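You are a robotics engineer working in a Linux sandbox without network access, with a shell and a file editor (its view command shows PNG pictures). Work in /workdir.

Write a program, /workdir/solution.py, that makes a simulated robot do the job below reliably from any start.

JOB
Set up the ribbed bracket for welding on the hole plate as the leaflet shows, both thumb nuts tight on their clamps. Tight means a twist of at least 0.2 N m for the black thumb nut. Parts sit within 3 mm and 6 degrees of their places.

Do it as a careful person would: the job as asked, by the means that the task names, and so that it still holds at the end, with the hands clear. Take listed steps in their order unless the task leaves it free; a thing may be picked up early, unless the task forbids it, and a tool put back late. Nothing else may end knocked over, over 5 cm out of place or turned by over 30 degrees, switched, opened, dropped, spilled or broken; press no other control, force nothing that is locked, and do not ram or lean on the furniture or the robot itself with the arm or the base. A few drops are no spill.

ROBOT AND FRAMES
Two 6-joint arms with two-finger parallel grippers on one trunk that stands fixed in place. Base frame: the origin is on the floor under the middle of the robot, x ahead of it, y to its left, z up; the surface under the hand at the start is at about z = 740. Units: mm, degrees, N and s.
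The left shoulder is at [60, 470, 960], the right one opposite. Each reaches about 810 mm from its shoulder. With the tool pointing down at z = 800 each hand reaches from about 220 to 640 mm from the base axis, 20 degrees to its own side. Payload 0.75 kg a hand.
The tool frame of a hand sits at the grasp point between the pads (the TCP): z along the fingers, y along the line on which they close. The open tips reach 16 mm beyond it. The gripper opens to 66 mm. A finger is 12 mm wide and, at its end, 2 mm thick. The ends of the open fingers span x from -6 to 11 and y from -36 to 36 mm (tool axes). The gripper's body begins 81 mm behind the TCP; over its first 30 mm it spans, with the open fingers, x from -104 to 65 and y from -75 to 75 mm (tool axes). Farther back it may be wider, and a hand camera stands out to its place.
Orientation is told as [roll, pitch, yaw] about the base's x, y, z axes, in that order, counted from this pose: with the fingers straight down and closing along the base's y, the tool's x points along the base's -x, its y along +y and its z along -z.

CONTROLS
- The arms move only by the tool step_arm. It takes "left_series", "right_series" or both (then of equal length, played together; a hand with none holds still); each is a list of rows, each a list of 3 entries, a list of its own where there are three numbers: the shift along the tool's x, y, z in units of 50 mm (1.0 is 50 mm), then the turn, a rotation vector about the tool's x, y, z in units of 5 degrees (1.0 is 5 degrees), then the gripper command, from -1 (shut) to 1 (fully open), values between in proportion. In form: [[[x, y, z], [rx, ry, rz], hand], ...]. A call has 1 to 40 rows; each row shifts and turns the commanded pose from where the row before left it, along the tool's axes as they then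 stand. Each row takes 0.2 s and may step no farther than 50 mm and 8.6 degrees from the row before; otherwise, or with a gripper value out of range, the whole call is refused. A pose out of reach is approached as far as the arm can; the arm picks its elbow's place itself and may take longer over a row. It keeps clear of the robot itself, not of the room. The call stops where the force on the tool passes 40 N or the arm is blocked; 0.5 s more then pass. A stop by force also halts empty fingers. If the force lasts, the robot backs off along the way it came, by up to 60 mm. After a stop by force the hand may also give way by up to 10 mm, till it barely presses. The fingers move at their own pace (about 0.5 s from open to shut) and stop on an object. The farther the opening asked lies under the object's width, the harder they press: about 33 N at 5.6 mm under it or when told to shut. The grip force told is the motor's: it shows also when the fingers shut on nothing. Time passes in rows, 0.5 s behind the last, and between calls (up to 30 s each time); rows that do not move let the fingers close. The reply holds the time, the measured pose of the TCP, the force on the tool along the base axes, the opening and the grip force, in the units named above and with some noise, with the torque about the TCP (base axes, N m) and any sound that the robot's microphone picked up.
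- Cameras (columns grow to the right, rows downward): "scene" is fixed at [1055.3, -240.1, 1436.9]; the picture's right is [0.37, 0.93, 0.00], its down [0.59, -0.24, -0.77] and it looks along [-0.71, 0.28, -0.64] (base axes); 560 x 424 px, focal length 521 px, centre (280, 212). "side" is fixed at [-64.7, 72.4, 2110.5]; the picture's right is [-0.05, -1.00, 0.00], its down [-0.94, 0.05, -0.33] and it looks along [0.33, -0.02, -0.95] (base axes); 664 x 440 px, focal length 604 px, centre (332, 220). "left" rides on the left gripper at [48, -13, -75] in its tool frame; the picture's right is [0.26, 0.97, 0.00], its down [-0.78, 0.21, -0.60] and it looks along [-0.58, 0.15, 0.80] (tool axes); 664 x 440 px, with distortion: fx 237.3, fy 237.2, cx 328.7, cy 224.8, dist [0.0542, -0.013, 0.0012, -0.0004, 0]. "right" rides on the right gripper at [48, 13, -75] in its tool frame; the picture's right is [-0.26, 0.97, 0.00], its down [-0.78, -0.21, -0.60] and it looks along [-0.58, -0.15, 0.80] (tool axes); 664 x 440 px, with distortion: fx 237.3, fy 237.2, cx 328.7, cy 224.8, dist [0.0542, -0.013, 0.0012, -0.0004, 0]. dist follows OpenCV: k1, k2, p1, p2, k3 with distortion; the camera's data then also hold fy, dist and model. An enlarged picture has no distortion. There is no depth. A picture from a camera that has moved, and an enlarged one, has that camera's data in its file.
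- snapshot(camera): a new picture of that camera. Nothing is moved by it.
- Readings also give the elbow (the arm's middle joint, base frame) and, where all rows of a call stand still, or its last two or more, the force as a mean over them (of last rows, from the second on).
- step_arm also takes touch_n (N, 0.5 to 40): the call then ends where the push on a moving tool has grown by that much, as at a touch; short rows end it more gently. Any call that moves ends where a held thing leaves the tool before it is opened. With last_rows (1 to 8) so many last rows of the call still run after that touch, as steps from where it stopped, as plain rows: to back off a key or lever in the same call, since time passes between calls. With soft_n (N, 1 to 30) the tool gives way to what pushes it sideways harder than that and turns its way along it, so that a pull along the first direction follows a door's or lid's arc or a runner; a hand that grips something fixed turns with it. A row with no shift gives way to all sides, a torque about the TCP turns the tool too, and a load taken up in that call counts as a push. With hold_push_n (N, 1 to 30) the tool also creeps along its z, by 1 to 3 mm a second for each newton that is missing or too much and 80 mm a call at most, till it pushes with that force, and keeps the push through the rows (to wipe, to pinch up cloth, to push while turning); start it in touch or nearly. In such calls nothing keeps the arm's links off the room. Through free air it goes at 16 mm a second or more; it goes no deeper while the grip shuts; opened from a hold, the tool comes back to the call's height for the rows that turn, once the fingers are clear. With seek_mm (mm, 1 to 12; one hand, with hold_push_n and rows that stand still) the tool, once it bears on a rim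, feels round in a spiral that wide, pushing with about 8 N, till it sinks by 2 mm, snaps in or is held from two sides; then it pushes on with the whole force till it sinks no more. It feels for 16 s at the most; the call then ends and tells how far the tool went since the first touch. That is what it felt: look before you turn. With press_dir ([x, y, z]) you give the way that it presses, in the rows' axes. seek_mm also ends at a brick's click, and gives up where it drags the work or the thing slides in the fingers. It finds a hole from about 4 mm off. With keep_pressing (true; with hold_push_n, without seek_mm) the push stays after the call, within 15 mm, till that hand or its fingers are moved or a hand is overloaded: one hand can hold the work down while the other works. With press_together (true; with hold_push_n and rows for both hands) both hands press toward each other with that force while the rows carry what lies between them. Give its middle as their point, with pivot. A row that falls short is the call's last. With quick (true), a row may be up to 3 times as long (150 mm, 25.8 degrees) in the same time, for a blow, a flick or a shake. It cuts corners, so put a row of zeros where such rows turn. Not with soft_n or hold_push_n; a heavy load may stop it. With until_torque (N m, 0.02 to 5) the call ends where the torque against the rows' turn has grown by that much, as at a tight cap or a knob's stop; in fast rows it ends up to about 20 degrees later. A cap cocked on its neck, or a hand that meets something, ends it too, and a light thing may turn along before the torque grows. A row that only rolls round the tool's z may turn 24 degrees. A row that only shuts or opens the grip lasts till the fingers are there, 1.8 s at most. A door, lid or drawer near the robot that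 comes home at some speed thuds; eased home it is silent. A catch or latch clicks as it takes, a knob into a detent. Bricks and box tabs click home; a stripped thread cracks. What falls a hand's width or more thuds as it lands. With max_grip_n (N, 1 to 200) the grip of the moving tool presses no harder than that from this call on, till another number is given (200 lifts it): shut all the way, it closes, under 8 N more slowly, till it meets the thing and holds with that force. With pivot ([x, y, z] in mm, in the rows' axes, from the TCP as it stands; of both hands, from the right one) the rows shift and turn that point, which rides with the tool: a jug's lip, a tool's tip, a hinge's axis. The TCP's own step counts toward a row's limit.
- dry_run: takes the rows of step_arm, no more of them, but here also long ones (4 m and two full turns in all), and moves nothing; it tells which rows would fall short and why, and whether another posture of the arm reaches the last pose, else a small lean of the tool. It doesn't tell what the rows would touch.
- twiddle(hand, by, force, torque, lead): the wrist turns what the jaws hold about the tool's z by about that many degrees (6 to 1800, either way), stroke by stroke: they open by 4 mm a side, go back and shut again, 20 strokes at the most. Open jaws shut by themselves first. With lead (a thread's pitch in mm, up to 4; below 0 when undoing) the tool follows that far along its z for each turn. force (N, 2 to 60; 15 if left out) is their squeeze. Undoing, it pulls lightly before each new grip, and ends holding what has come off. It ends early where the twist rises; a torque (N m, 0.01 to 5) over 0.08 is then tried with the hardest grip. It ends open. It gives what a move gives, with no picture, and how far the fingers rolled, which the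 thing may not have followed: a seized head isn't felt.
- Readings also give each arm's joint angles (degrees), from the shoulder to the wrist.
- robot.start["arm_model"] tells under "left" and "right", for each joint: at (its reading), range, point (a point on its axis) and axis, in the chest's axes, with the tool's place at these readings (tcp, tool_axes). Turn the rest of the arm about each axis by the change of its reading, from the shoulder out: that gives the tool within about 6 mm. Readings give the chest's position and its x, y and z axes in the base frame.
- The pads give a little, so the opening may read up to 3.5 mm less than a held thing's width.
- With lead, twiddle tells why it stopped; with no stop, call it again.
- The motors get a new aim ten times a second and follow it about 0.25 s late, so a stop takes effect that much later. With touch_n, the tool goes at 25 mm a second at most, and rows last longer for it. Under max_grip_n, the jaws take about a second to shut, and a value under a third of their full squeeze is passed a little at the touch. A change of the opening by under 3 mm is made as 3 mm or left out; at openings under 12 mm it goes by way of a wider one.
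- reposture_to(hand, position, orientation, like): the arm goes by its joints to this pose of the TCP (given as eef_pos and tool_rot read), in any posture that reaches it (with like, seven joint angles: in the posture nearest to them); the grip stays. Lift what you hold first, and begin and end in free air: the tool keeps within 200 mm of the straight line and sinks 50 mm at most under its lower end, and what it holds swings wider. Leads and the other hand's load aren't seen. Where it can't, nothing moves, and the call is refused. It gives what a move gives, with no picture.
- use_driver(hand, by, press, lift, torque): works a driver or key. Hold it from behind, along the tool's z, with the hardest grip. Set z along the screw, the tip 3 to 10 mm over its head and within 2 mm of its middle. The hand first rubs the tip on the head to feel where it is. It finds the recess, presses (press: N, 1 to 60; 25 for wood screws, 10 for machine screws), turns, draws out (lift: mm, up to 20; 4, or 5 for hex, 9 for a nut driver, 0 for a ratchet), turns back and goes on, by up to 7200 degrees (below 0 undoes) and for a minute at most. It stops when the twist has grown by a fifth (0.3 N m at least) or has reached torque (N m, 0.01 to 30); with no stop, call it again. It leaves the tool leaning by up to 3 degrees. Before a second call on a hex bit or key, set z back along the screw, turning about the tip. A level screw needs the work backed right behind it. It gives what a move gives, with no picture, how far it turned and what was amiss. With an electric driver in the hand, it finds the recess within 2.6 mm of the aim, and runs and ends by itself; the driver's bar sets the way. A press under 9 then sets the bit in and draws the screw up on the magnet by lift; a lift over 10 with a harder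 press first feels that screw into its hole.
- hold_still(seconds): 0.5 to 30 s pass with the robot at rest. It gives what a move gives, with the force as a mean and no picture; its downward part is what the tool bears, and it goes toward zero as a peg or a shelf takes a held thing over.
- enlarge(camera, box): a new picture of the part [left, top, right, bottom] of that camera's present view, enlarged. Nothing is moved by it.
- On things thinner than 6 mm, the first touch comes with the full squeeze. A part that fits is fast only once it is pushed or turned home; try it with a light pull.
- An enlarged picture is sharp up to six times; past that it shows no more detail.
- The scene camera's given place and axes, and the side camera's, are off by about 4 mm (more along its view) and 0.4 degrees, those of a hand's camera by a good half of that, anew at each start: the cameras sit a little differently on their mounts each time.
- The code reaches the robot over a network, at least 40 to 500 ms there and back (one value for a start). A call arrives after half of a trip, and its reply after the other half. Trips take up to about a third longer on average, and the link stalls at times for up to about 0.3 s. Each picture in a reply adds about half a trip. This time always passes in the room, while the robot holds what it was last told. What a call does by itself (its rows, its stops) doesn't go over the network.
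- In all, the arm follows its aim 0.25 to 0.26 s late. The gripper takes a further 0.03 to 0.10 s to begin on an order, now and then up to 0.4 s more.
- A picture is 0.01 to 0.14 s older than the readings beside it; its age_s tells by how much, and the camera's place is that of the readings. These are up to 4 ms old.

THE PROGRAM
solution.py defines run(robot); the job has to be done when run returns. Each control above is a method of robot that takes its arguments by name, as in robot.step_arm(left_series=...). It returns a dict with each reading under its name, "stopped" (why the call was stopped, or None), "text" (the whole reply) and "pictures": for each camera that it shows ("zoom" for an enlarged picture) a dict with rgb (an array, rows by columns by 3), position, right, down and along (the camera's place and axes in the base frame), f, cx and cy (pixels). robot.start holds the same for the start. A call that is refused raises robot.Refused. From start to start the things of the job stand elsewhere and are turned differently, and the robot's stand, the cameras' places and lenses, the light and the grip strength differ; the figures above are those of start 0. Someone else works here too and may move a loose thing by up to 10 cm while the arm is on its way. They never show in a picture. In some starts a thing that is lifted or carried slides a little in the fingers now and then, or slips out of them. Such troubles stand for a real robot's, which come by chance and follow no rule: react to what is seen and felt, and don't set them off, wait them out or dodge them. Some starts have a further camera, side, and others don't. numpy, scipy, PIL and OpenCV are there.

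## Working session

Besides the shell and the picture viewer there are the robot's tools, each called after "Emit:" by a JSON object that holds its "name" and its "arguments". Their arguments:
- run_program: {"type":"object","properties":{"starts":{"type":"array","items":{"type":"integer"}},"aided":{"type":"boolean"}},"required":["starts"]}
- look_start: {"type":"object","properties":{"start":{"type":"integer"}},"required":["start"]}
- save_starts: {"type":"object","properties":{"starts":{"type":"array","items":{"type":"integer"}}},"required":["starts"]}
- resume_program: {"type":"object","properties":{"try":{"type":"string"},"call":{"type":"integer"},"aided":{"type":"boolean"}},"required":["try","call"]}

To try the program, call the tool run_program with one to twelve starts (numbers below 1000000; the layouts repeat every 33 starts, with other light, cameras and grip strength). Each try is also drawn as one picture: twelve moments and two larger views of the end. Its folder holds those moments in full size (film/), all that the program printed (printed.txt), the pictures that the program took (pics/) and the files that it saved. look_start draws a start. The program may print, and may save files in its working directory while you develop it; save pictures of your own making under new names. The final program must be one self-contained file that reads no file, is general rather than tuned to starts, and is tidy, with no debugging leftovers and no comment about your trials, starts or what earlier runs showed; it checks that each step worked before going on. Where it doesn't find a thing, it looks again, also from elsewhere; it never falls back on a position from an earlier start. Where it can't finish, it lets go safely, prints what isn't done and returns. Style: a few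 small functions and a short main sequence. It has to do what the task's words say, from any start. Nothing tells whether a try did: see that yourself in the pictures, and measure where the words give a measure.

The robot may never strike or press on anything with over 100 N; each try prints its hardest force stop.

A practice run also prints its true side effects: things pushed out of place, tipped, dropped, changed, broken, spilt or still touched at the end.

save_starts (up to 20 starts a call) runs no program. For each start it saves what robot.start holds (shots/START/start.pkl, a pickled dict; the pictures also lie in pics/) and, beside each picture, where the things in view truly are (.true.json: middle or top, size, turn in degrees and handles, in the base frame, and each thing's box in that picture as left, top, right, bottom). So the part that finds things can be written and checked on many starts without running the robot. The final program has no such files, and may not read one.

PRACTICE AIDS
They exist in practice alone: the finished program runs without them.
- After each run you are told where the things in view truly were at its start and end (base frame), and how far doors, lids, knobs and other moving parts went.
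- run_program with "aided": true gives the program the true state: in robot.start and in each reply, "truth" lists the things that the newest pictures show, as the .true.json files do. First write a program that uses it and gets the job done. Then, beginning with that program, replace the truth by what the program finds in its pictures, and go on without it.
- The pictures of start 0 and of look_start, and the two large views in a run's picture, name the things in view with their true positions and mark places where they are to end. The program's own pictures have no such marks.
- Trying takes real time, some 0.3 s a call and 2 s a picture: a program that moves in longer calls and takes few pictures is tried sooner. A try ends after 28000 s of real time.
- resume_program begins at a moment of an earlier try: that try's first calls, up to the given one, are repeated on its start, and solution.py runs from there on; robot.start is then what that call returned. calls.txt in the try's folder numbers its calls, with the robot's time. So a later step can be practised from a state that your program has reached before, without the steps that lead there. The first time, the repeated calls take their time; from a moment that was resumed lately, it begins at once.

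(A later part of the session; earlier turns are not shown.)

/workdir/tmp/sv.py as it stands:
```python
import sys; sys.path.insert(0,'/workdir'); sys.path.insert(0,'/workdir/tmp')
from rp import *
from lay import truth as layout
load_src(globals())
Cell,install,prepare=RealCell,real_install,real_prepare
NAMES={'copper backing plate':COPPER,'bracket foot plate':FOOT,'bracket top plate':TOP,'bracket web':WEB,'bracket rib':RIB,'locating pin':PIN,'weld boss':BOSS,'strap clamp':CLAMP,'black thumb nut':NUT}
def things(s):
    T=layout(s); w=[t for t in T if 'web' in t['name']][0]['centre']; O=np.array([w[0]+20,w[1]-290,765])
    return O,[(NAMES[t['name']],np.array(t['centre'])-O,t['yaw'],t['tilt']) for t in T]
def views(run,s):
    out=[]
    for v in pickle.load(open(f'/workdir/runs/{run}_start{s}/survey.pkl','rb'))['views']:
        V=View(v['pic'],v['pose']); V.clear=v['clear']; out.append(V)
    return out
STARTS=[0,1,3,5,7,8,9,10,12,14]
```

```bash
cd /workdir; export OMP_NUM_THREADS=1; (python3 tmp/replay.py 023_3 023_4 023_5 023_7 023_8 023_9 > tmp/o1.txt; python3 tmp/f1.py 023 3 4 5 7 8 9 >> tmp/o1.txt) & (python3 tmp/replay.py 023_10 023_12 023_16 023_17 023_18 >tmp/o2.txt;  python3 tmp/f1.py 023 6 10 12 16 17 18 >> tmp/o2.txt); wait; cat tmp/o1.txt tmp/o2.txt | grep -v "^calib\|^loaded\|web  \|rib  " | cut -c1-150
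```

```text
023_3 12 views 238 58
023_4 12 views 310 57
023_5 12 views 325 58
023_7 12 views 343 57
023_8 12 views 362 57
023_9 12 views 362 58
start 3
  foot pla 2.5s 0.65 [-1.9 -0.1  1.6] t3 false 0.28
  top plat 2.5s 0.57 [-2.4 -0.7  1.4] t7 false 0.34
  copper p 1.3s 0.65 [-1.2  0.9  1.1] t9 false 0.20
  strap cl 7.6s 0.70 [-0.1  0.4 -1.9] t11 | 0.71 [0.9 0.1 0.3] t10 false 0.27
  locating 1.3s 0.64 [-1.2 -2.4  1.3] t1 | 0.66 [ 1.1 -1.6  0.9] t0 false 0.27
  thumb nu 2.2s 0.53 [-0.7 -0.7  1.7] t0 | 0.68 [0.  0.9 3. ] t0 false 0.51
  weld bos 3.7s 0.43 [ 309.6 -325.8   22.7] t90 | 0.58 [0.1 0.1 1.6] t1 false 0.43
start 4
  foot pla 2.5s 0.70 [-1.5 -0.6  0.6] t1 false 0.47
  top plat 2.7s 0.70 [-1.5 -0.9 -0.1] t1 false 0.32
  copper p 1.5s 0.79 [-1.3 -0.9  1.6] t1 false 0.32
  strap cl 5.4s 0.63 [-0.   0.6  0.3] t5 | 0.71 [-1.   0.8  1.3] t11 false 0.00
  locating 0.4s 0.71 [-0.4  1.3 -1.3] t0 | 0.86 [-0.1 -0.  -0.8] t0 false 0.00
  thumb nu 2.4s 0.69 [-1.4 -0.4  0.6] t0 | 0.69 [ 0.2 -0.3  0.7] t0 false 0.49
  weld bos 3.8s 0.61 [-0.2 -1.2 -2.2] t1 | 0.64 [-0.5 -0.5 -0.8] t0 false 0.48
start 5
  foot pla 2.9s 0.70 [-0.1  0.1  1.6] t0 false 0.36
  top plat 2.6s 0.66 [-0.7 -0.6  1.2] t0 false 0.49
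  copper p 1.6s 0.78 [ 0.2 -0.   0.7] t1 false 0.24
  strap cl 8.4s 0.52 [-0.7  2.8 -0.9] t20 | 0.60 [ 1.6 -1.7 -2.8] t6 false 0.35
  locating 0.5s 0.62 [ 0.2 -0.9  1. ] t0 | 0.75 [ 0.5 -0.8  0.9] t0 false 0.00
  thumb nu 3.2s 0.66 [-0.3  0.5 -0.6] t0 | 0.69 [-1.4 -1.   1.5] t0 false 0.44
  weld bos 4.0s 0.52 [-0.   0.4 -1.3] t0 | 0.56 [-0.3  0.4 -1.6] t0 false 0.34
start 7
  foot pla 3.0s 0.69 [0.7 1.1 1.3] t1 false 0.56
  top plat 2.9s 0.69 [0.3 1.  1.3] t0 false 0.00
  copper p 1.4s 0.77 [0.5 0.4 0.2] t0 false 0.40
  strap cl 5.2s 0.56 [-0.4  1.  -0.5] t2 | 0.58 [ 0.   0.1 -0.3] t11 false 0.40
  locating 1.0s 0.52 [-0.2 -0.  -0. ] t1 | 0.63 [ 0.1  0.2 -0.1] t0 false 0.17
  thumb nu 2.9s 0.64 [1.4 0.1 2.5] t0 | 0.69 [ 0.4 -0.2  3.5] t0 false 0.40
  weld bos 4.0s 0.52 [0.8 0.2 0.2] t0 | 0.57 [ 0.8  0.4 -1.4] t0 false 0.35
start 8
  foot pla 3.0s 0.69 [0.3 0.2 2.3] t1 false 0.50
  top plat 2.8s 0.72 [-0.4  0.1  2.2] t0 false 0.00
  copper p 1.7s 0.71 [0.1 0.5 1. ] t2 false 0.00
  strap cl 4.1s 0.63 [ 0.5  0.5 -1.1] t11 | 0.68 [-0.7  0.3  0.7] t11 false 0.19
  locating 0.8s 0.68 [-0.3 -0.8 -0.8] t0 | 0.74 [-0.7  0.9  0.2] t0 false 0.40
  thumb nu 2.4s 0.68 [ 0.7 -1.2  2.3] t0 | 0.70 [-0.1  0.6  5.2] t0 false 0.47
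  weld bos 4.4s 0.46 [-0.4 -0.4 -0.1] t0 | 0.56 [-0.1  0.1  0. ] t0 false 0.35
start 9
  foot pla 2.8s 0.69 [-0.   0.3  0.1] t0 false 0.37
  top plat 2.6s 0.72 [0.1 0.1 0.2] t0 false 0.46
  copper p 1.7s 0.70 [0.2 0.7 0.2] t3 false 0.34
  strap cl 9.8s 0.70 [-1.8  0.4  1.2] t3 | 0.73 [ 0.6  0.7 -1.7] t12 false 0.43
  locating 0.9s 0.78 [-1.1 -0.4  0.3] t0 | 0.79 [-0.8  1.3 -0.8] t0 false 0.31
  thumb nu 2.7s 0.69 [-0.4  0.3  2.1] t1 | 0.69 [-0.2  1.1  3.8] t0 false 0.45
  weld bos 4.2s 0.54 [-3.2  1.1 -0.2] t0 | 0.56 [-1.2  1.6 -2.5] t0 false 0.38
023_10 12 views 239 58
023_12 12 views 310 59
023_16 12 views 325 56
023_17 12 views 343 56
023_18 12 views 362 57
start 6
  foot pla 2.4s 0.68 [-0.3  0.9  0.4] t1 false 0.22
  top plat 2.4s 0.68 [-0.5  0.1  0.4] t1 false 0.42
  copper p 1.2s 0.76 [ 0.1 -0.3  0. ] t0 false 0.46
  strap cl 2.8s 0.72 [-0.5  0.  -1.3] t11 | 0.74 [-0.1 -0.6 -0. ] t11 false 0.00
  locating 1.2s 0.72 [-1.3 -0.5 -0.8] t0 | 0.74 [ 0.1 -0.3  0.2] t0 false 0.28
  thumb nu 2.8s 0.61 [-0.  -0.2 -0.5] t0 | 0.70 [0.6 0.  1. ] t0 false 0.50
  weld bos 3.6s 0.58 [-0.1 -0.1 -0.8] t0 | 0.60 [ 0.1 -0.1  0.4] t0 false 0.34
start 10
  foot pla 2.9s 0.69 [-0.6  0.6  0.5] t0 false 0.41
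  top plat 2.3s 0.69 [-0.6  0.2  0.9] t7 false 0.42
  copper p 1.3s 0.77 [-0.6  0.7 -0.7] t0 false 0.24
  strap cl 4.9s 0.63 [0.6 1.2 0.5] t10 | 0.71 [1.  0.4 1.1] t9 false 0.32
  locating 1.2s 0.80 [ 1.5 -1.5  1.9] t0 | 0.85 [ 0.8  0.8 -1.1] t0 false 0.29
  thumb nu 2.7s 0.64 [ 1.  -0.  -1.4] t0 | 0.67 [ 0.4  0.5 -1.3] t1 false 0.42
  weld bos 4.2s 0.53 [1.5 0.2 1.6] t85 | 0.59 [-0.4 -0.7  1.4] t0 false 0.38
start 12
  foot pla 3.0s 0.69 [-1.8  0.1  0.4] t1 false 0.45
  top plat 2.6s 0.73 [-1.6 -0.9  0.5] t6 false 0.37
  copper p 1.4s 0.67 [-1.6 -0.2 -0.4] t1 false 0.33
  strap cl 3.5s 0.69 [-0.7 -0.  -0.6] t11 | 0.71 [-1.5  0.6  0.6] t11 false 0.09
  locating 0.9s 0.78 [ 0.2 -0.5  1.9] t0 | 0.79 [ 0.3  0.2 -1.2] t0 false 0.15
  thumb nu 2.7s 0.60 [-0.2 -0.3  1.7] t0 | 0.69 [-1.9  0.3  0.9] t0 false 0.37
  weld bos 3.9s 0.49 [ 1.1 -0.1 -0.7] t0 | 0.56 [-1.1  0.2 -0.9] t0 false 0.33
start 16
  foot pla 2.7s 0.71 [ 0.7 -0.6  1.5] t0 false 0.36
  top plat 2.3s 0.72 [ 0.3 -1.2  1.6] t7 false 0.08
  copper p 1.8s 0.74 [ 1.1 -0.8  2. ] t1 false 0.31
  strap cl 11.2s 0.70 [ 0.5 -0.3  1.2] t11 | 0.70 [ 0.2 -0.4 -0.5] t10 false 0.43
  locating 0.8s 0.43 [-2.1 -0.1  0.9] t0 | 0.73 [-1.8  0.6 -1.5] t0 false 0.13
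  thumb nu 2.4s 0.63 [ 0.7 -0.9  0.1] t1 | 0.69 [ 0.3 -0.5  3.5] t0 false 0.30
  weld bos 4.3s 0.53 [-1.3  0.1 -0.7] t0 | 0.54 [-0.9 -0.5 -0.7] t0 false 0.31
start 17
  foot pla 2.8s 0.70 [0.9 1.1 1.4] t0 false 0.38
  top plat 2.8s 0.69 [0.7 1.1 1.7] t1 false 0.32
  copper p 1.2s 0.80 [1.2 1.3 0.8] t1 false 0.44
  strap cl 3.6s 0.72 [0.5 0.1 0.3] t0 | 0.73 [1.4 0.1 0.2] t12 false 0.00
  locating 0.5s 0.76 [ 0.9 -0.2  0.2] t0 | 0.78 [ 0.8  0.4 -0.7] t0 false 0.16
  thumb nu 2.7s 0.66 [0.3 1.1 4.3] t0 | 0.69 [0.5 0.1 0.6] t0 false 0.53
  weld bos 4.0s 0.60 [ 0.1 -0.1  0.1] t0 | 0.61 [-0.7  1.1 -2.5] t1 false 0.30
start 18
  foot pla 2.9s 0.69 [-0.3  0.2 -1.1] t0 false 0.48
  top plat 2.8s 0.70 [ 0.1  0.  -0.4] t6 false 0.26
  copper p 1.5s 0.76 [-0.1  0.8 -0.3] t1 false 0.30
  strap cl 7.8s 0.65 [0.2 0.6 1.1] t5 | 0.71 [ 0.1  0.8 -0.1] t9 false 0.00
  locating 0.8s 0.69 [-1.   0.4  1.4] t1 | 0.74 [ 0.1  0.2 -0.3] t0 false 0.34
  thumb nu 2.9s 0.66 [-0.5  0.4 -1.4] t0 | 0.69 [0.1 0.6 0.4] t0 false 0.21
  weld bos 4.7s 0.52 [ 0.8 -0.   0.1] t0 | 0.62 [-0.1  0.3 -2.7] t1 false 0.36
```

Emit:
{"name": "run_program", "arguments": {"starts": [4,5,6,7,8,9,12,17], "aided": true}}

```text
start 4: the program ran to its end; ended at 440 s after 242 calls; force stops 0; side effects: none; picture: runs/024_start4/film.png
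truly, at the start (base frame, mm): copper backing plate middle [431.0, -387.0, 752.0], turned -92.0 degrees; bracket foot plate middle [521.0, -356.0, 752.0], turned -90.0 degrees; bracket top plate middle [615.0, -390.0, 753.0], turned -90.0 degrees; bracket web middle [520.0, 210.0, 775.0], turned -90.0 degrees; bracket rib middle [598.0, 276.0, 770.0], turned 0.0 degrees; bracket rib middle [598.0, 232.0, 770.0], turned 0.0 degrees; bracket rib middle [598.0, 188.0, 770.0], turned 0.0 degrees; bracket rib middle [598.0, 144.0, 770.0], turned 0.0 degrees; locating pin middle [451.0, 175.0, 766.0], turned -54.0 degrees; weld boss middle [430.0, -14.0, 750.0], turned -87.0 degrees; strap clamp middle [354.0, 162.0, 747.0], turned 120.0 degrees; locating pin middle [338.0, 8.0, 766.0], turned 80.0 degrees; weld boss middle [356.0, -188.0, 750.0], turned 178.0 degrees; strap clamp middle [471.0, 112.0, 749.0], turned -121.0 degrees; black thumb nut middle [334.0, -356.0, 748.0], turned 140.0 degrees; black thumb nut middle [415.0, -107.0, 748.0], turned 92.0 degrees
truly, at the end (base frame, mm): copper backing plate middle [540.0, -80.0, 767.0], turned 90.0 degrees; bracket foot plate middle [540.0, -80.0, 772.0], turned -90.0 degrees; bracket top plate middle [615.0, -390.0, 753.0], turned -90.0 degrees; bracket web middle [520.0, 210.0, 775.0], turned -90.0 degrees; bracket rib middle [598.0, 276.0, 770.0], turned 0.0 degrees; bracket rib middle [598.0, 232.0, 770.0], turned 0.0 degrees; bracket rib middle [598.0, 188.0, 770.0], turned 0.0 degrees; bracket rib middle [598.0, 144.0, 770.0], turned 0.0 degrees; locating pin middle [540.0, -5.0, 766.0], turned -168.0 degrees; weld boss middle [430.0, -14.0, 750.0], turned -87.0 degrees; strap clamp middle [200.0, 111.0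, 58.0], turned 29.0 degrees; locating pin middle [540.0, -155.0, 766.0], turned 79.0 degrees; weld boss middle [356.0, -188.0, 750.0], turned 178.0 degrees; strap clamp middle [540.0, -196.0, 776.0], turned -89.0 degrees; black thumb nut middle [334.0, -356.0, 748.0], turned 140.0 degrees; black thumb nut middle [415.0, -107.0, 748.0], turned 92.0 degrees
Stopped, as a strap clamp could not be fitted: no hand can take the strap clamp. Not fitted: strap clamp, thumb nut, thumb nut, web, rib, rib, rib, rib, top plate, weld boss, weld boss

start 5: the program ran to its end; ended at 432 s after 194 calls; force stops 36, the hardest at 40 N; side effects: bracket foot is still touched; picture: runs/024_start5/film.png
truly, at the start (base frame, mm): copper backing plate middle [336.0, -239.0, 752.0], turned -92.0 degrees; bracket foot plate middle [426.0, -238.0, 752.0], turned -85.0 degrees; bracket top plate middle [515.0, -240.0, 753.0], turned -90.0 degrees; bracket web middle [420.0, 360.0, 775.0], turned -90.0 degrees; bracket rib middle [498.0, 426.0, 770.0], turned 0.0 degrees; bracket rib middle [498.0, 382.0, 770.0], turned 0.0 degrees; bracket rib middle [498.0, 338.0, 770.0], turned 0.0 degrees; bracket rib middle [498.0, 294.0, 770.0], turned 0.0 degrees; locating pin middle [633.0, 345.0, 766.0], turned -119.0 degrees; weld boss middle [598.0, 131.0, 750.0], turned -139.0 degrees; strap clamp middle [268.0, -120.0, 747.0], turned 115.0 degrees; locating pin middle [502.0, 515.0, 766.0], turned 36.0 degrees; weld boss middle [527.0, 250.0, 750.0], turned 20.0 degrees; strap clamp middle [323.0, 165.0, 751.0], turned -117.0 degrees; black thumb nut middle [559.0, 59.0, 748.0], turned -84.0 degrees; black thumb nut middle [583.0, -155.0, 748.0], turned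 -37.0 degrees
truly, at the end (base frame, mm): copper backing plate middle [440.0, 70.0, 767.0], turned 90.0 degrees; bracket foot plate middle [436.0, 63.0, 802.0], turned -91.0 degrees; bracket top plate middle [515.0, -240.0, 753.0], turned -90.0 degrees; bracket web middle [420.0, 360.0, 775.0], turned -90.0 degrees; bracket rib middle [498.0, 426.0, 770.0], turned 0.0 degrees; bracket rib middle [498.0, 382.0, 770.0], turned 0.0 degrees; bracket rib middle [498.0, 338.0, 770.0], turned 0.0 degrees; bracket rib middle [498.0, 294.0, 770.0], turned 0.0 degrees; locating pin middle [440.0, -5.0, 766.0], turned 124.0 degrees; weld boss middle [598.0, 131.0, 750.0], turned -139.0 degrees; strap clamp middle [268.0, -120.0, 747.0], turned 115.0 degrees; locating pin middle [440.0, 145.0, 766.0], turned 34.0 degrees; weld boss middle [527.0, 250.0, 750.0], turned 20.0 degrees; strap clamp middle [323.0, 165.0, 751.0], turned -117.0 degrees; black thumb nut middle [559.0, 59.0, 748.0], turned -84.0 degrees; black thumb nut middle [583.0, -155.0, 748.0], turned -37.0 degrees
Stopped, as a foot plate could not be fitted: the right arm was stopped: stopped in row 7 (right hand): the force on the tool passed its limit at 40 N (the readings are from after the stop); the commanded pose is now the measured one. Not fitted: foot plate, strap clamp, strap clamp, thumb nut, thumb nut, web, rib, rib, rib, rib, top plate, weld boss, weld boss
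", line 861, in lead
    self.order([*aims, aims[-1]])
    ~~~~~~~~~~^^^^^^^^^^^^^^^^^^^
  File "solution.py", line 853, in order
    self.call("step_arm", **{self.name + "_series": rows[first:first + 40]})
    ~~~~~~~~~^^^^^^^^^^^^^^^^^^^^^^^^^^^^^^^^^^^^^^^^^^^^^^^^^^^^^^^^^^^^^^^
  File "solution.py", line 743, in call
    raise Halt(f"the {self.name} arm was stopped: {reply['stopped']}")
<run_path>.Halt: the right arm was stopped: stopped in row 5 (right hand): the force on the tool passed its limit at 40 N (the readings are from after the stop); the commanded pose is now the measured one

start 6: the program ran to its end; ended at 1431 s after 685 calls; force stops 16, the hardest at 40 N; side effects: none; picture: runs/024_start6/film.png
truly, at the start (base frame, mm): copper backing plate middle [335.0, -240.0, 752.0], turned -90.0 degrees; bracket foot plate middle [438.0, -237.0, 752.0], turned -93.0 degrees; bracket top plate middle [564.0, -224.0, 753.0], turned -93.0 degrees; bracket web middle [420.0, 360.0, 775.0], turned -90.0 degrees; bracket rib middle [498.0, 426.0, 770.0], turned 0.0 degrees; bracket rib middle [498.0, 382.0, 770.0], turned 0.0 degrees; bracket rib middle [498.0, 338.0, 770.0], turned 0.0 degrees; bracket rib middle [498.0, 294.0, 770.0], turned 0.0 degrees; locating pin middle [588.0, 461.0, 766.0], turned 149.0 degrees; weld boss middle [233.0, 31.0, 750.0], turned -136.0 degrees; strap clamp middle [227.0, 276.0, 747.0], turned -99.0 degrees; locating pin middle [391.0, 232.0, 766.0], turned -151.0 degrees; weld boss middle [560.0, -41.0, 750.0], turned 52.0 degrees; strap clamp middle [247.0, -142.0, 747.0], turned 159.0 degrees; black thumb nut middle [311.0, -17.0, 748.0], turned 33.0 degrees; black thumb nut middle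 [317.0, -74.0, 748.0], turned -155.0 degrees
truly, at the end (base frame, mm): copper backing plate middle [441.0, 70.0, 767.0], turned 90.0 degrees; bracket foot plate middle [441.0, 70.0, 772.0], turned -90.0 degrees; bracket top plate middle [564.0, -224.0, 753.0], turned -93.0 degrees; bracket web middle [440.0, 70.0, 799.0], turned -90.0 degrees; bracket rib middle [498.0, 426.0, 770.0], turned 0.0 degrees; bracket rib middle [498.0, 382.0, 770.0], turned 0.0 degrees; bracket rib middle [315.0, 55.0, 765.0], turned -1.0 degrees; bracket rib middle [440.0, 22.0, 799.0], turned -180.0 degrees; locating pin middle [440.0, 145.0, 766.0], turned 146.0 degrees; weld boss middle [233.0, 31.0, 750.0], turned -136.0 degrees; strap clamp middle [440.0, 185.0, 775.0], turned 89.0 degrees; locating pin middle [440.0, -5.0, 766.0], turned -138.0 degrees; weld boss middle [560.0, -41.0, 750.0], turned 52.0 degrees; strap clamp middle [440.0, -45.0, 775.0], turned -90.0 degrees; black thumb nut middle [440.0, 195.0, 794.0], turned -51.0 degrees; black thumb nut middle [440.0, -55.0, 794.0], turned 25.0 degrees
Stopped, as a rib could not be fitted: the fingers missed the rib. Not fitted: rib, rib, rib, top plate, weld boss, weld boss

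start 7: the program ran to its end; ended at 374 s after 184 calls; force stops 23, the hardest at 40 N; side effects: none; picture: runs/024_start7/film.png
truly, at the start (base frame, mm): copper backing plate middle [335.0, -240.0, 752.0], turned -90.0 degrees; bracket foot plate middle [423.0, -211.0, 752.0], turned -87.0 degrees; bracket top plate middle [546.0, -219.0, 753.0], turned -85.0 degrees; bracket web middle [420.0, 360.0, 775.0], turned -90.0 degrees; bracket rib middle [498.0, 426.0, 770.0], turned 0.0 degrees; bracket rib middle [498.0, 382.0, 770.0], turned 0.0 degrees; bracket rib middle [498.0, 338.0, 770.0], turned 0.0 degrees; bracket rib middle [498.0, 294.0, 770.0], turned 0.0 degrees; locating pin middle [520.0, 203.0, 766.0], turned -7.0 degrees; weld boss middle [664.0, 305.0, 750.0], turned 49.0 degrees; strap clamp middle [256.0, 265.0, 751.0], turned 134.0 degrees; locating pin middle [349.0, 241.0, 766.0], turned -149.0 degrees; weld boss middle [335.0, 428.0, 750.0], turned -37.0 degrees; strap clamp middle [308.0, 1.0, 747.0], turned 166.0 degrees; black thumb nut middle [228.0, -55.0, 748.0], turned 79.0 degrees; black thumb nut middle [329.0, -54.0, 748.0], turned -127.0 degrees
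truly, at the end (base frame, mm): copper backing plate middle [440.0, 70.0, 767.0], turned 90.0 degrees; bracket foot plate middle [470.0, 80.0, 781.0], turned -90.0 degrees; bracket top plate middle [546.0, -219.0, 753.0], turned -85.0 degrees; bracket web middle [420.0, 360.0, 775.0], turned -90.0 degrees; bracket rib middle [498.0, 426.0, 770.0], turned 0.0 degrees; bracket rib middle [498.0, 382.0, 770.0], turned 0.0 degrees; bracket rib middle [498.0, 338.0, 770.0], turned 0.0 degrees; bracket rib middle [498.0, 294.0, 770.0], turned 0.0 degrees; locating pin middle [440.0, -5.0, 766.0], turned -124.0 degrees; weld boss middle [664.0, 305.0, 750.0], turned 49.0 degrees; strap clamp middle [256.0, 265.0, 751.0], turned 134.0 degrees; locating pin middle [440.0, 145.0, 766.0], turned -146.0 degrees; weld boss middle [335.0, 428.0, 750.0], turned -37.0 degrees; strap clamp middle [308.0, 1.0, 747.0], turned 166.0 degrees; black thumb nut middle [228.0, -55.0, 748.0], turned 79.0 degrees; black thumb nut middle [329.0, -54.0, 748.0], turned -127.0 degrees
Stopped, as a foot plate could not be fitted: the foot plate is not where it was seen. Not fitted: foot plate, strap clamp, strap clamp, thumb nut, thumb nut, web, rib, rib, rib, rib, top plate, weld boss, weld boss

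start 8: the program ran to its end; ended at 1283 s after 616 calls; force stops 1, the hardest at 40 N; side effects: none; picture: runs/024_start8/film.png
truly, at the start (base frame, mm): copper backing plate middle [403.0, -237.0, 752.0], turned -90.0 degrees; bracket foot plate middle [513.0, -241.0, 752.0], turned -92.0 degrees; bracket top plate middle [626.0, -258.0, 753.0], turned -86.0 degrees; bracket web middle [520.0, 360.0, 775.0], turned -90.0 degrees; bracket rib middle [598.0, 426.0, 770.0], turned 0.0 degrees; bracket rib middle [598.0, 382.0, 770.0], turned 0.0 degrees; bracket rib middle [598.0, 338.0, 770.0], turned 0.0 degrees; bracket rib middle [598.0, 294.0, 770.0], turned 0.0 degrees; locating pin middle [452.0, 354.0, 766.0], turned 115.0 degrees; weld boss middle [544.0, 236.0, 750.0], turned 39.0 degrees; strap clamp middle [453.0, 282.0, 747.0], turned -54.0 degrees; locating pin middle [724.0, 462.0, 766.0], turned -120.0 degrees; weld boss middle [601.0, 263.0, 755.0], turned 170.0 degrees; strap clamp middle [346.0, 39.0, 747.0], turned 110.0 degrees; black thumb nut middle [431.0, -40.0, 748.0], turned 52.0 degrees; black thumb nut middle [348.0, 171.0, 748.0], turned 149.0 degrees
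truly, at the end (base frame, mm): copper backing plate middle [540.0, 70.0, 767.0], turned -90.0 degrees; bracket foot plate middle [540.0, 70.0, 772.0], turned -90.0 degrees; bracket top plate middle [626.0, -258.0, 753.0], turned -86.0 degrees; bracket web middle [520.0, 360.0, 775.0], turned -90.0 degrees; bracket rib middle [598.0, 426.0, 770.0], turned 0.0 degrees; bracket rib middle [598.0, 382.0, 770.0], turned 0.0 degrees; bracket rib middle [598.0, 338.0, 770.0], turned 0.0 degrees; bracket rib middle [598.0, 294.0, 770.0], turned 0.0 degrees; locating pin middle [540.0, -5.0, 766.0], turned 11.0 degrees; weld boss middle [544.0, 236.0, 750.0], turned 39.0 degrees; strap clamp middle [541.0, 185.0, 775.0], turned 91.0 degrees; locating pin middle [540.0, 145.0, 766.0], turned -123.0 degrees; weld boss middle [601.0, 263.0, 755.0], turned 170.0 degrees; strap clamp middle [540.0, -45.0, 775.0], turned -90.0 degrees; black thumb nut middle [540.0, -55.0, 794.0], turned -98.0 degrees; black thumb nut middle [540.0, 195.0, 794.0], turned -106.0 degrees
Stopped, as a thumb nut could not be fitted: the thumb nut slipped out of the fingers. Not fitted: thumb nut, web, rib, rib, rib, rib, top plate, weld boss, weld boss

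start 9: the program ran to its end; ended at 1773 s after 1043 calls; force stops 0; side effects: none; picture: runs/024_start9/film.png
truly, at the start (base frame, mm): copper backing plate middle [293.0, -209.0, 752.0], turned -93.0 degrees; bracket foot plate middle [428.0, -243.0, 752.0], turned -93.0 degrees; bracket top plate middle [515.0, -240.0, 753.0], turned -90.0 degrees; bracket web middle [420.0, 360.0, 775.0], turned -90.0 degrees; bracket rib middle [498.0, 426.0, 770.0], turned 0.0 degrees; bracket rib middle [498.0, 382.0, 770.0], turned 0.0 degrees; bracket rib middle [498.0, 338.0, 770.0], turned 0.0 degrees; bracket rib middle [498.0, 294.0, 770.0], turned 0.0 degrees; locating pin middle [586.0, 113.0, 766.0], turned 171.0 degrees; weld boss middle [600.0, 342.0, 750.0], turned 72.0 degrees; strap clamp middle [565.0, 5.0, 747.0], turned 36.0 degrees; locating pin middle [239.0, 335.0, 766.0], turned 94.0 degrees; weld boss middle [623.0, 397.0, 750.0], turned 61.0 degrees; strap clamp middle [339.0, 315.0, 751.0], turned 50.0 degrees; black thumb nut middle [300.0, 20.0, 748.0], turned 98.0 degrees; black thumb nut middle [265.0, -53.0, 748.0], turned -97.0 degrees
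truly, at the end (base frame, mm): copper backing plate middle [440.0, 70.0, 767.0], turned -90.0 degrees; bracket foot plate middle [440.0, 70.0, 772.0], turned -90.0 degrees; bracket top plate middle [340.0, 35.0, 748.0], turned -91.0 degrees; bracket web middle [471.0, 70.0, 775.0], turned 91.0 degrees; bracket rib middle [411.0, 134.0, 780.0], turned -176.0 degrees; bracket rib middle [410.0, 81.0, 775.0], turned 178.0 degrees; bracket rib middle [396.0, 73.0, 775.0], turned -180.0 degrees; bracket rib middle [404.0, -11.0, 778.0], turned 180.0 degrees; locating pin middle [440.0, -5.0, 766.0], turned -172.0 degrees; weld boss middle [600.0, 342.0, 750.0], turned 72.0 degrees; strap clamp middle [440.0, -45.0, 775.0], turned -90.0 degrees; locating pin middle [440.0, 145.0, 766.0], turned 105.0 degrees; weld boss middle [623.0, 397.0, 750.0], turned 61.0 degrees; strap clamp middle [440.0, 185.0, 775.0], turned 90.0 degrees; black thumb nut middle [440.0, 195.0, 794.0], turned 26.0 degrees; black thumb nut middle [440.0, -55.0, 794.0], turned 79.0 degrees
Stopped, as a top plate could not be fitted: no hand can take the top plate. Not fitted: top plate, weld boss, weld boss

start 12: the program ran to its end; ended at 1074 s after 492 calls; force stops 1, the hardest at 40 N; side effects: none; picture: runs/024_start12/film.png
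truly, at the start (base frame, mm): copper backing plate middle [374.0, -287.0, 752.0], turned -87.0 degrees; bracket foot plate middle [484.0, -322.0, 752.0], turned -95.0 degrees; bracket top plate middle [577.0, -219.0, 751.0], turned -95.0 degrees; bracket web middle [470.0, 310.0, 775.0], turned -90.0 degrees; bracket rib middle [548.0, 376.0, 770.0], turned 0.0 degrees; bracket rib middle [548.0, 332.0, 770.0], turned 0.0 degrees; bracket rib middle [548.0, 288.0, 770.0], turned 0.0 degrees; bracket rib middle [548.0, 244.0, 770.0], turned 0.0 degrees; locating pin middle [305.0, 412.0, 766.0], turned 138.0 degrees; weld boss middle [297.0, 179.0, 750.0], turned -21.0 degrees; strap clamp middle [336.0, -115.0, 747.0], turned 14.0 degrees; locating pin middle [380.0, 327.0, 766.0], turned -8.0 degrees; weld boss middle [605.0, 123.0, 750.0], turned 120.0 degrees; strap clamp middle [351.0, -40.0, 747.0], turned 33.0 degrees; black thumb nut middle [407.0, 205.0, 748.0], turned -169.0 degrees; black thumb nut middle [295.0, -293.0, 748.0], turned 23.0 degrees
truly, at the end (base frame, mm): copper backing plate middle [490.0, 20.0, 767.0], turned 90.0 degrees; bracket foot plate middle [490.0, 20.0, 772.0], turned 90.0 degrees; bracket top plate middle [577.0, -219.0, 751.0], turned -95.0 degrees; bracket web middle [470.0, 310.0, 775.0], turned -90.0 degrees; bracket rib middle [548.0, 376.0, 770.0], turned 0.0 degrees; bracket rib middle [548.0, 332.0, 770.0], turned 0.0 degrees; bracket rib middle [548.0, 288.0, 770.0], turned 0.0 degrees; bracket rib middle [548.0, 244.0, 770.0], turned 0.0 degrees; locating pin middle [490.0, 95.0, 766.0], turned 145.0 degrees; weld boss middle [297.0, 179.0, 750.0], turned -21.0 degrees; strap clamp middle [490.0, -95.0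, 776.0], turned -89.0 degrees; locating pin middle [490.0, -55.0, 766.0], turned -80.0 degrees; weld boss middle [605.0, 123.0, 750.0], turned 120.0 degrees; strap clamp middle [490.0, 135.0, 776.0], turned 90.0 degrees; black thumb nut middle [407.0, 205.0, 748.0], turned -169.0 degrees; black thumb nut middle [490.0, -105.0, 794.0], turned 44.0 degrees
Stopped, as a thumb nut could not be fitted: the thumb nut slipped out of the fingers. Not fitted: thumb nut, thumb nut, web, rib, rib, rib, rib, top plate, weld boss, weld boss

start 17: the program ran to its end; ended at 385 s after 200 calls; force stops 0; side effects: none; picture: runs/024_start17/film.png
truly, at the start (base frame, mm): copper backing plate middle [349.0, -257.0, 752.0], turned -89.0 degrees; bracket foot plate middle [425.0, -290.0, 752.0], turned -90.0 degrees; bracket top plate middle [515.0, -290.0, 753.0], turned -90.0 degrees; bracket web middle [420.0, 310.0, 775.0], turned -90.0 degrees; bracket rib middle [498.0, 376.0, 770.0], turned 0.0 degrees; bracket rib middle [498.0, 332.0, 770.0], turned 0.0 degrees; bracket rib middle [498.0, 288.0, 770.0], turned 0.0 degrees; bracket rib middle [498.0, 244.0, 770.0], turned 0.0 degrees; locating pin middle [344.0, 66.0, 766.0], turned -81.0 degrees; weld boss middle [569.0, 278.0, 750.0], turned 31.0 degrees; strap clamp middle [261.0, -47.0, 747.0], turned -79.0 degrees; locating pin middle [240.0, 158.0, 766.0], turned 159.0 degrees; weld boss middle [519.0, 186.0, 750.0], turned -156.0 degrees; strap clamp middle [268.0, 274.0, 751.0], turned -159.0 degrees; black thumb nut middle [316.0, -11.0, 748.0], turned 77.0 degrees; black thumb nut middle [557.0, -105.0, 748.0], turned 34.0 degrees
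truly, at the end (base frame, mm): copper backing plate middle [440.0, 20.0, 767.0], turned -90.0 degrees; bracket foot plate middle [440.0, 20.0, 772.0], turned -90.0 degrees; bracket top plate middle [515.0, -290.0, 753.0], turned -90.0 degrees; bracket web middle [422.0, 310.0, 775.0], turned -90.0 degrees; bracket rib middle [498.0, 376.0, 770.0], turned 0.0 degrees; bracket rib middle [498.0, 332.0, 770.0], turned 0.0 degrees; bracket rib middle [498.0, 288.0, 770.0], turned 0.0 degrees; bracket rib middle [498.0, 244.0, 770.0], turned 0.0 degrees; locating pin middle [440.0, -55.0, 766.0], turned -80.0 degrees; weld boss middle [569.0, 278.0, 750.0], turned 31.0 degrees; strap clamp middle [440.0, -95.0, 776.0], turned -90.0 degrees; locating pin middle [440.0, 95.0, 766.0], turned 159.0 degrees; weld boss middle [519.0, 186.0, 750.0], turned -156.0 degrees; strap clamp middle [402.0, 226.0, 756.0], turned -3.0 degrees; black thumb nut middle [316.0, -11.0, 748.0], turned 77.0 degrees; black thumb nut middle [557.0, -105.0, 748.0], turned 34.0 degrees
Stopped, as a strap clamp could not be fitted: no hand can take the strap clamp. Not fitted: strap clamp, thumb nut, thumb nut, web, rib, rib, rib, rib, top plate, weld boss, weld boss
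```

```bash
cd /workdir; sort -k2 -n tmp/mem.txt | head -2; cat > lg.sh <<'EOF'
#!/bin/bash
# lg.sh RUN_START FROM TO [exclude-regex]: log lines between two call numbers
awk -v a=$2 -v b=$3 '{n=substr($1,2)+0; if (n>=a && n<=b) print}' /workdir/runs/${1/_/_start}/log.txt | grep -Ev "${4:-option}" | sed -E 's/ cpu[0-9]+//; s/ +/ /g; s/\[ /[/g; s/np.float64//g; s/array//g; s/stopped in (row [0-9]+).*limit at 40 N.*/\1 40N/' | cut -c1-${W:-170}
EOF
chmod +x lg.sh; for s in 4 5 7 17; do echo == $s; ./lg.sh 024_$s 0 9999 | grep -E "MISHAP|GAVE|RECOV|SOUND|CHECK" | uniq | head -24; done
```

```text
== 4
[57 t111] CHECKPOINT locating pin call 57
[78 t163] CHECKPOINT locating pin call 78
[87 t181] MISHAP the locating pin slipped out of the fingers <[-88, 252, 1] y-41.0 t1> <[0, -75, 1] y80.0 t0>
[122 t241] CHECKPOINT copper plate call 122
[148 t283] CHECKPOINT foot plate call 148
[170 t313] CHECKPOINT strap clamp call 170
[190 t343] CHECKPOINT strap clamp call 190
[199 t361] SOUND heard: thud
[199 t361] MISHAP the strap clamp slipped out of the fingers <[-340, 191, -707] y29.0 t90> <[0, -116, 11] y-89.0 t0>
[233 t421] MISHAP no hand can take the strap clamp <[-340, 191, -707] y29.0 t90> <[0, -116, 11] y-89.0 t0>
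[235 t427] MISHAP no hand can take the strap clamp <[-340, 191, -707] y29.0 t90> <[0, -116, 11] y-89.0 t0>
[237 t430] MISHAP no hand can take the strap clamp <[-340, 191, -707] y29.0 t90> <[0, -116, 11] y-89.0 t0>
[239 t432] MISHAP no hand can take the strap clamp <[-340, 191, -707] y29.0 t90> <[0, -116, 11] y-89.0 t0>
[239 t432] GAVE UP a strap clamp could not be fitted: no hand can take the strap clamp
== 5
[58 t137] CHECKPOINT locating pin call 58
[88 t226] CHECKPOINT locating pin call 88
[110 t270] CHECKPOINT copper plate call 110
[131 t315] CHECKPOINT foot plate call 131
[159 t372] MISHAP the right arm was stopped: row 6 40N
[163 t379] RECOVERY FAILED the right arm was stopped: row 6 40N
[166 t384] MISHAP the right arm was stopped: row 3 40N
[170 t390] RECOVERY FAILED the right arm was stopped: row 5 40N
[173 t396] MISHAP the right arm was stopped: row 6 40N
[177 t403] RECOVERY FAILED the right arm was stopped: row 6 40N
[180 t408] MISHAP the right arm was stopped: row 5 40N
[184 t415] RECOVERY FAILED the right arm was stopped: row 3 40N
[187 t420] MISHAP the right arm was stopped: row 7 40N
[187 t420] GAVE UP a foot plate could not be fitted: the right arm was stopped: row 7 40N
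[191 t426] RECOVERY FAILED the right arm was stopped: row 3 40N
== 7
[57 t122] CHECKPOINT locating pin call 57
[79 t183] CHECKPOINT locating pin call 79
[99 t214] CHECKPOINT copper plate call 99
[119 t253] CHECKPOINT foot plate call 119
[150 t314] MISHAP the right arm was stopped: row 3 40N
[154 t320] RECOVERY FAILED the right arm was stopped: row 3 40N
[157 t325] MISHAP the right arm was stopped: row 5 40N
[161 t331] RECOVERY FAILED the right arm was stopped: row 3 40N
[164 t335] MISHAP the right arm was stopped: row 3 40N
[168 t341] RECOVERY FAILED the right arm was stopped: row 5 40N
[170 t344] MISHAP the right arm was stopped: stopped (right hand): the force on the tool passed its limit at 40 N (the readings are from after the stop); the commanded po
[181 t366] MISHAP the foot plate is not where it was seen <[30, 10, 16] y-90.0 t30>
[181 t366] GAVE UP a foot plate could not be fitted: the foot plate is not where it was seen
== 17
[56 t118] CHECKPOINT locating pin call 56
[88 t191] CHECKPOINT locating pin call 88
[109 t225] CHECKPOINT copper plate call 109
[129 t260] CHECKPOINT foot plate call 129
[151 t298] CHECKPOINT strap clamp call 151
[173 t334] CHECKPOINT strap clamp call 173
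[182 t354] MISHAP the strap clamp slipped out of the fingers <[0, -115, 11] y-90.0 t0> <[-38, 206, -9] y-3.0 t180>
[191 t368] MISHAP no hand can take the strap clamp <[0, -115, 11] y-90.0 t0> <[-38, 206, -9] y-3.0 t180>
[193 t373] MISHAP no hand can take the strap clamp <[0, -115, 11] y-90.0 t0> <[-38, 206, -9] y-3.0 t180>
[195 t376] MISHAP no hand can take the strap clamp <[0, -115, 11] y-90.0 t0> <[-38, 206, -9] y-3.0 t180>
[197 t379] MISHAP no hand can take the strap clamp <[0, -115, 11] y-90.0 t0> <[-38, 206, -9] y-3.0 t180>
[197 t379] GAVE UP a strap clamp could not be fitted: no hand can take the strap clampsort: cannot read: tmp/mem.txt: No such file or directory
```

```bash
cd /workdir; for s in 6 8 9 12; do echo == $s; W=200 ./lg.sh 024_$s 0 9999 | grep -E "MISHAP|GAVE|RECOV|SOUND|CHECKPOINT [^n]" | uniq | head -48; done
```

```text
== 6
[57 t111] CHECKPOINT locating pin call 57
[81 t172] CHECKPOINT locating pin call 81
[102 t202] CHECKPOINT copper plate call 102
[117 t232] MISHAP the right arm was stopped: row 5 40N
[121 t238] RECOVERY FAILED the right arm was stopped: row 5 40N
[124 t242] MISHAP the right arm was stopped: row 4 40N
[128 t248] RECOVERY FAILED the right arm was stopped: row 6 40N
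[131 t253] MISHAP the right arm was stopped: stopped (right hand): the force on the tool passed its limit at 40 N (the readings are from after the stop); the commanded pose is now the measured one <[1
[134 t256] RECOVERY FAILED the right arm was stopped: stopped (right hand): the force on the tool passed its limit at 40 N (the readings are from after the stop); the commanded pose is now the measure
[149 t272] CHECKPOINT foot plate call 149
[169 t301] CHECKPOINT strap clamp call 169
[192 t342] CHECKPOINT strap clamp call 192
[226 t403] CHECKPOINT thumb nut call 226
[294 t584] CHECKPOINT thumb nut call 294
[297 t594] MISHAP the thumb nut is not where it was seen <[-200, -94, -17] y31.0 t0> <[0, -125, 29] y25.0 t0>
[373 t798] MISHAP the thumb nut slipped out of the fingers <[0, 125, 29] y-46.0 t0> <[0, -125, 29] y25.0 t0>
[398 t854] MISHAP the thumb nut slipped out of the fingers <[0, 125, 29] y-50.0 t0> <[0, -125, 29] y25.0 t0>
[419 t898] CHECKPOINT web call 419
[438 t930] CHECKPOINT rib call 438
[475 t986] CHECKPOINT rib call 475
[557 t1162] MISHAP the rib does not go in <[58, 356, 5] y0.0 t0> <[58, 312, 5] y0.0 t0> <[-2, -13, 95] y180.0 t6> <[0, -48, 34] y180.0 t0>
[634 t1330] MISHAP the rib does not go in <[58, 356, 5] y0.0 t0> <[58, 312, 5] y0.0 t0> <[0, -14, 94] y180.0 t6> <[1, -48, 34] y180.0 t0>
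[653 t1361] MISHAP the rib slipped out of the fingers <[58, 356, 5] y0.0 t0> <[58, 312, 5] y0.0 t0> <[-125, -15, 0] y-1.0 t180> <[0, -48, 34] y-180.0 t0>
[665 t1387] MISHAP the rib is not where it was seen <[58, 356, 5] y0.0 t0> <[58, 312, 5] y0.0 t0> <[-125, -15, 0] y-1.0 t180> <[0, -48, 34] y-180.0 t0>
[682 t1423] MISHAP the fingers missed the rib <[58, 356, 5] y0.0 t0> <[58, 312, 5] y0.0 t0> <[-125, -15, 0] y-1.0 t180> <[0, -48, 34] y-180.0 t0>
[682 t1423] GAVE UP a rib could not be fitted: the fingers missed the rib
== 8
[57 t110] CHECKPOINT locating pin call 57
[80 t175] CHECKPOINT locating pin call 80
[102 t209] CHECKPOINT copper plate call 102
[136 t266] CHECKPOINT foot plate call 136
[170 t323] CHECKPOINT strap clamp call 170
[206 t391] CHECKPOINT strap clamp call 206
[234 t440] CHECKPOINT thumb nut call 234
[367 t681] CHECKPOINT thumb nut call 367
[436 t874] MISHAP the thumb nut slipped out of the fingers <[0, -125, 29] y-98.0 t0> <[0, 125, 29] y-5.0 t0>
[467 t949] MISHAP the thumb nut slipped out of the fingers <[0, -125, 29] y-98.0 t0> <[0, 125, 29] y-95.0 t0>
[498 t1028] MISHAP the thumb nut slipped out of the fingers <[0, -125, 29] y-98.0 t0> <[0, 125, 29] y-98.0 t0>
[529 t1102] MISHAP the thumb nut slipped out of the fingers <[0, -125, 29] y-98.0 t0> <[0, 125, 29] y-101.0 t0>
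[612 t1273] MISHAP the thumb nut slipped out of the fingers <[0, -125, 29] y-98.0 t0> <[0, 125, 29] y-106.0 t0>
[612 t1273] GAVE UP a thumb nut could not be fitted: the thumb nut slipped out of the fingers
== 9
[58 t108] CHECKPOINT locating pin call 58
[81 t170] CHECKPOINT locating pin call 81
[101 t197] CHECKPOINT copper plate call 101
[109 t214] MISHAP the copper plate slipped out of the fingers <[-147, -280, -13] y-93.0 t0>
[137 t258] CHECKPOINT foot plate call 137
[160 t289] CHECKPOINT strap clamp call 160
[196 t357] CHECKPOINT strap clamp call 196
[219 t391] CHECKPOINT thumb nut call 219
[289 t581] MISHAP the thumb nut slipped out of the fingers <[-140, -50, -17] y98.0 t0> <[0, -125, 29] y134.0 t0>
[309 t615] CHECKPOINT thumb nut call 309
[317 t631] MISHAP the fingers missed the thumb nut <[-190, -9, -17] y100.0 t0> <[0, -125, 29] y78.0 t0>
[321 t636] MISHAP the thumb nut is not where it was seen <[-190, -9, -17] y100.0 t0> <[0, -125, 29] y78.0 t0>
[398 t828] CHECKPOINT web call 398
[421 t866] CHECKPOINT rib call 421
[495 t982] MISHAP the rib does not sit in its place <[58, 356, 5] y0.0 t0> <[58, 312, 5] y0.0 t0> <[58, 268, 5] y0.0 t0> <[0, -45, 38] y-180.0 t0>
[563 t1076] MISHAP the rib does not sit in its place <[58, 356, 5] y0.0 t0> <[58, 312, 5] y0.0 t0> <[58, 268, 5] y0.0 t0> <[-5, -47, 37] y-180.0 t7>
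[607 t1139] MISHAP the rib does not sit in its place <[58, 356, 5] y0.0 t0> <[58, 312, 5] y0.0 t0> <[58, 268, 5] y0.0 t0> <[-3, -49, 37] y-180.0 t7>
[633 t1171] CHECKPOINT rib call 633
[687 t1247] CHECKPOINT rib call 687
[748 t1336] MISHAP the rib does not go in <[58, 356, 5] y0.0 t0> <[-2, 16, 101] y-179.0 t4> <[-7, -17, 37] y180.0 t7> <[-3, -49, 37] y180.0 t7>
[799 t1403] MISHAP the rib does not go in <[58, 356, 5] y0.0 t0> <[-4, 18, 103] y-179.0 t2> <[-7, -17, 37] y180.0 t7> <[-3, -49, 37] y180.0 t7>
[806 t1413] CHECKPOINT rib call 806
[868 t1502] MISHAP the rib does not go in <[-2, 50, 102] y-179.0 t1> <[-8, 16, 37] y-179.0 t7> <[-7, -17, 37] y180.0 t7> <[-3, -49, 37] y180.0 t7>
[922 t1569] CHECKPOINT top plate call 922
[978 t1677] MISHAP the top plate does not go in <[0, -1, 76] y-90.0 t2>
[1020 t1727] MISHAP the top plate does not go in <[0, -1, 76] y-90.0 t0>
[1030 t1748] MISHAP the top plate is not where it was seen <[-100, -35, -17] y-91.0 t4>
[1038 t1760] MISHAP no hand can take the top plate <[-100, -35, -17] y-91.0 t4>
[1040 t1765] MISHAP no hand can take the top plate <[-100, -35, -17] y-91.0 t4>
[1040 t1765] GAVE UP a top plate could not be fitted: no hand can take the top plate
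== 12
[59 t128] CHECKPOINT locating pin call 59
[82 t186] CHECKPOINT locating pin call 82
[132 t286] MISHAP the locating pin does not go in <[2, 74, 34] y-126.0 t6> <[0, -75, 1] y-83.0 t0>
[174 t376] MISHAP the locating pin does not go in <[4, 75, 35] y-136.0 t6> <[0, -75, 1] y-83.0 t0>
[245 t524] CHECKPOINT copper plate call 245
[265 t566] CHECKPOINT foot plate call 265
[285 t603] CHECKPOINT strap clamp call 285
[305 t636] CHECKPOINT strap clamp call 305
[331 t679] CHECKPOINT thumb nut call 331
[392 t865] MISHAP the thumb nut slipped out of the fingers <[-83, 185, -17] y-169.0 t0> <[0, -125, 29] y17.0 t0>
[409 t898] MISHAP the thumb nut slipped out of the fingers <[-83, 185, -17] y-169.0 t0> <[0, -125, 29] y13.0 t0>
[432 t952] MISHAP the thumb nut slipped out of the fingers <[-83, 185, -17] y-169.0 t0> <[0, -125, 29] y12.0 t0>
[472 t1034] MISHAP the thumb nut slipped out of the fingers <[-83, 185, -17] y-169.0 t0> <[0, -125, 29] y9.0 t0>
[488 t1066] MISHAP the thumb nut slipped out of the fingers <[-83, 185, -17] y-169.0 t0> <[0, -125, 29] y44.0 t0>
[488 t1066] GAVE UP a thumb nut could not be fitted: the thumb nut slipped out of the fingers
```

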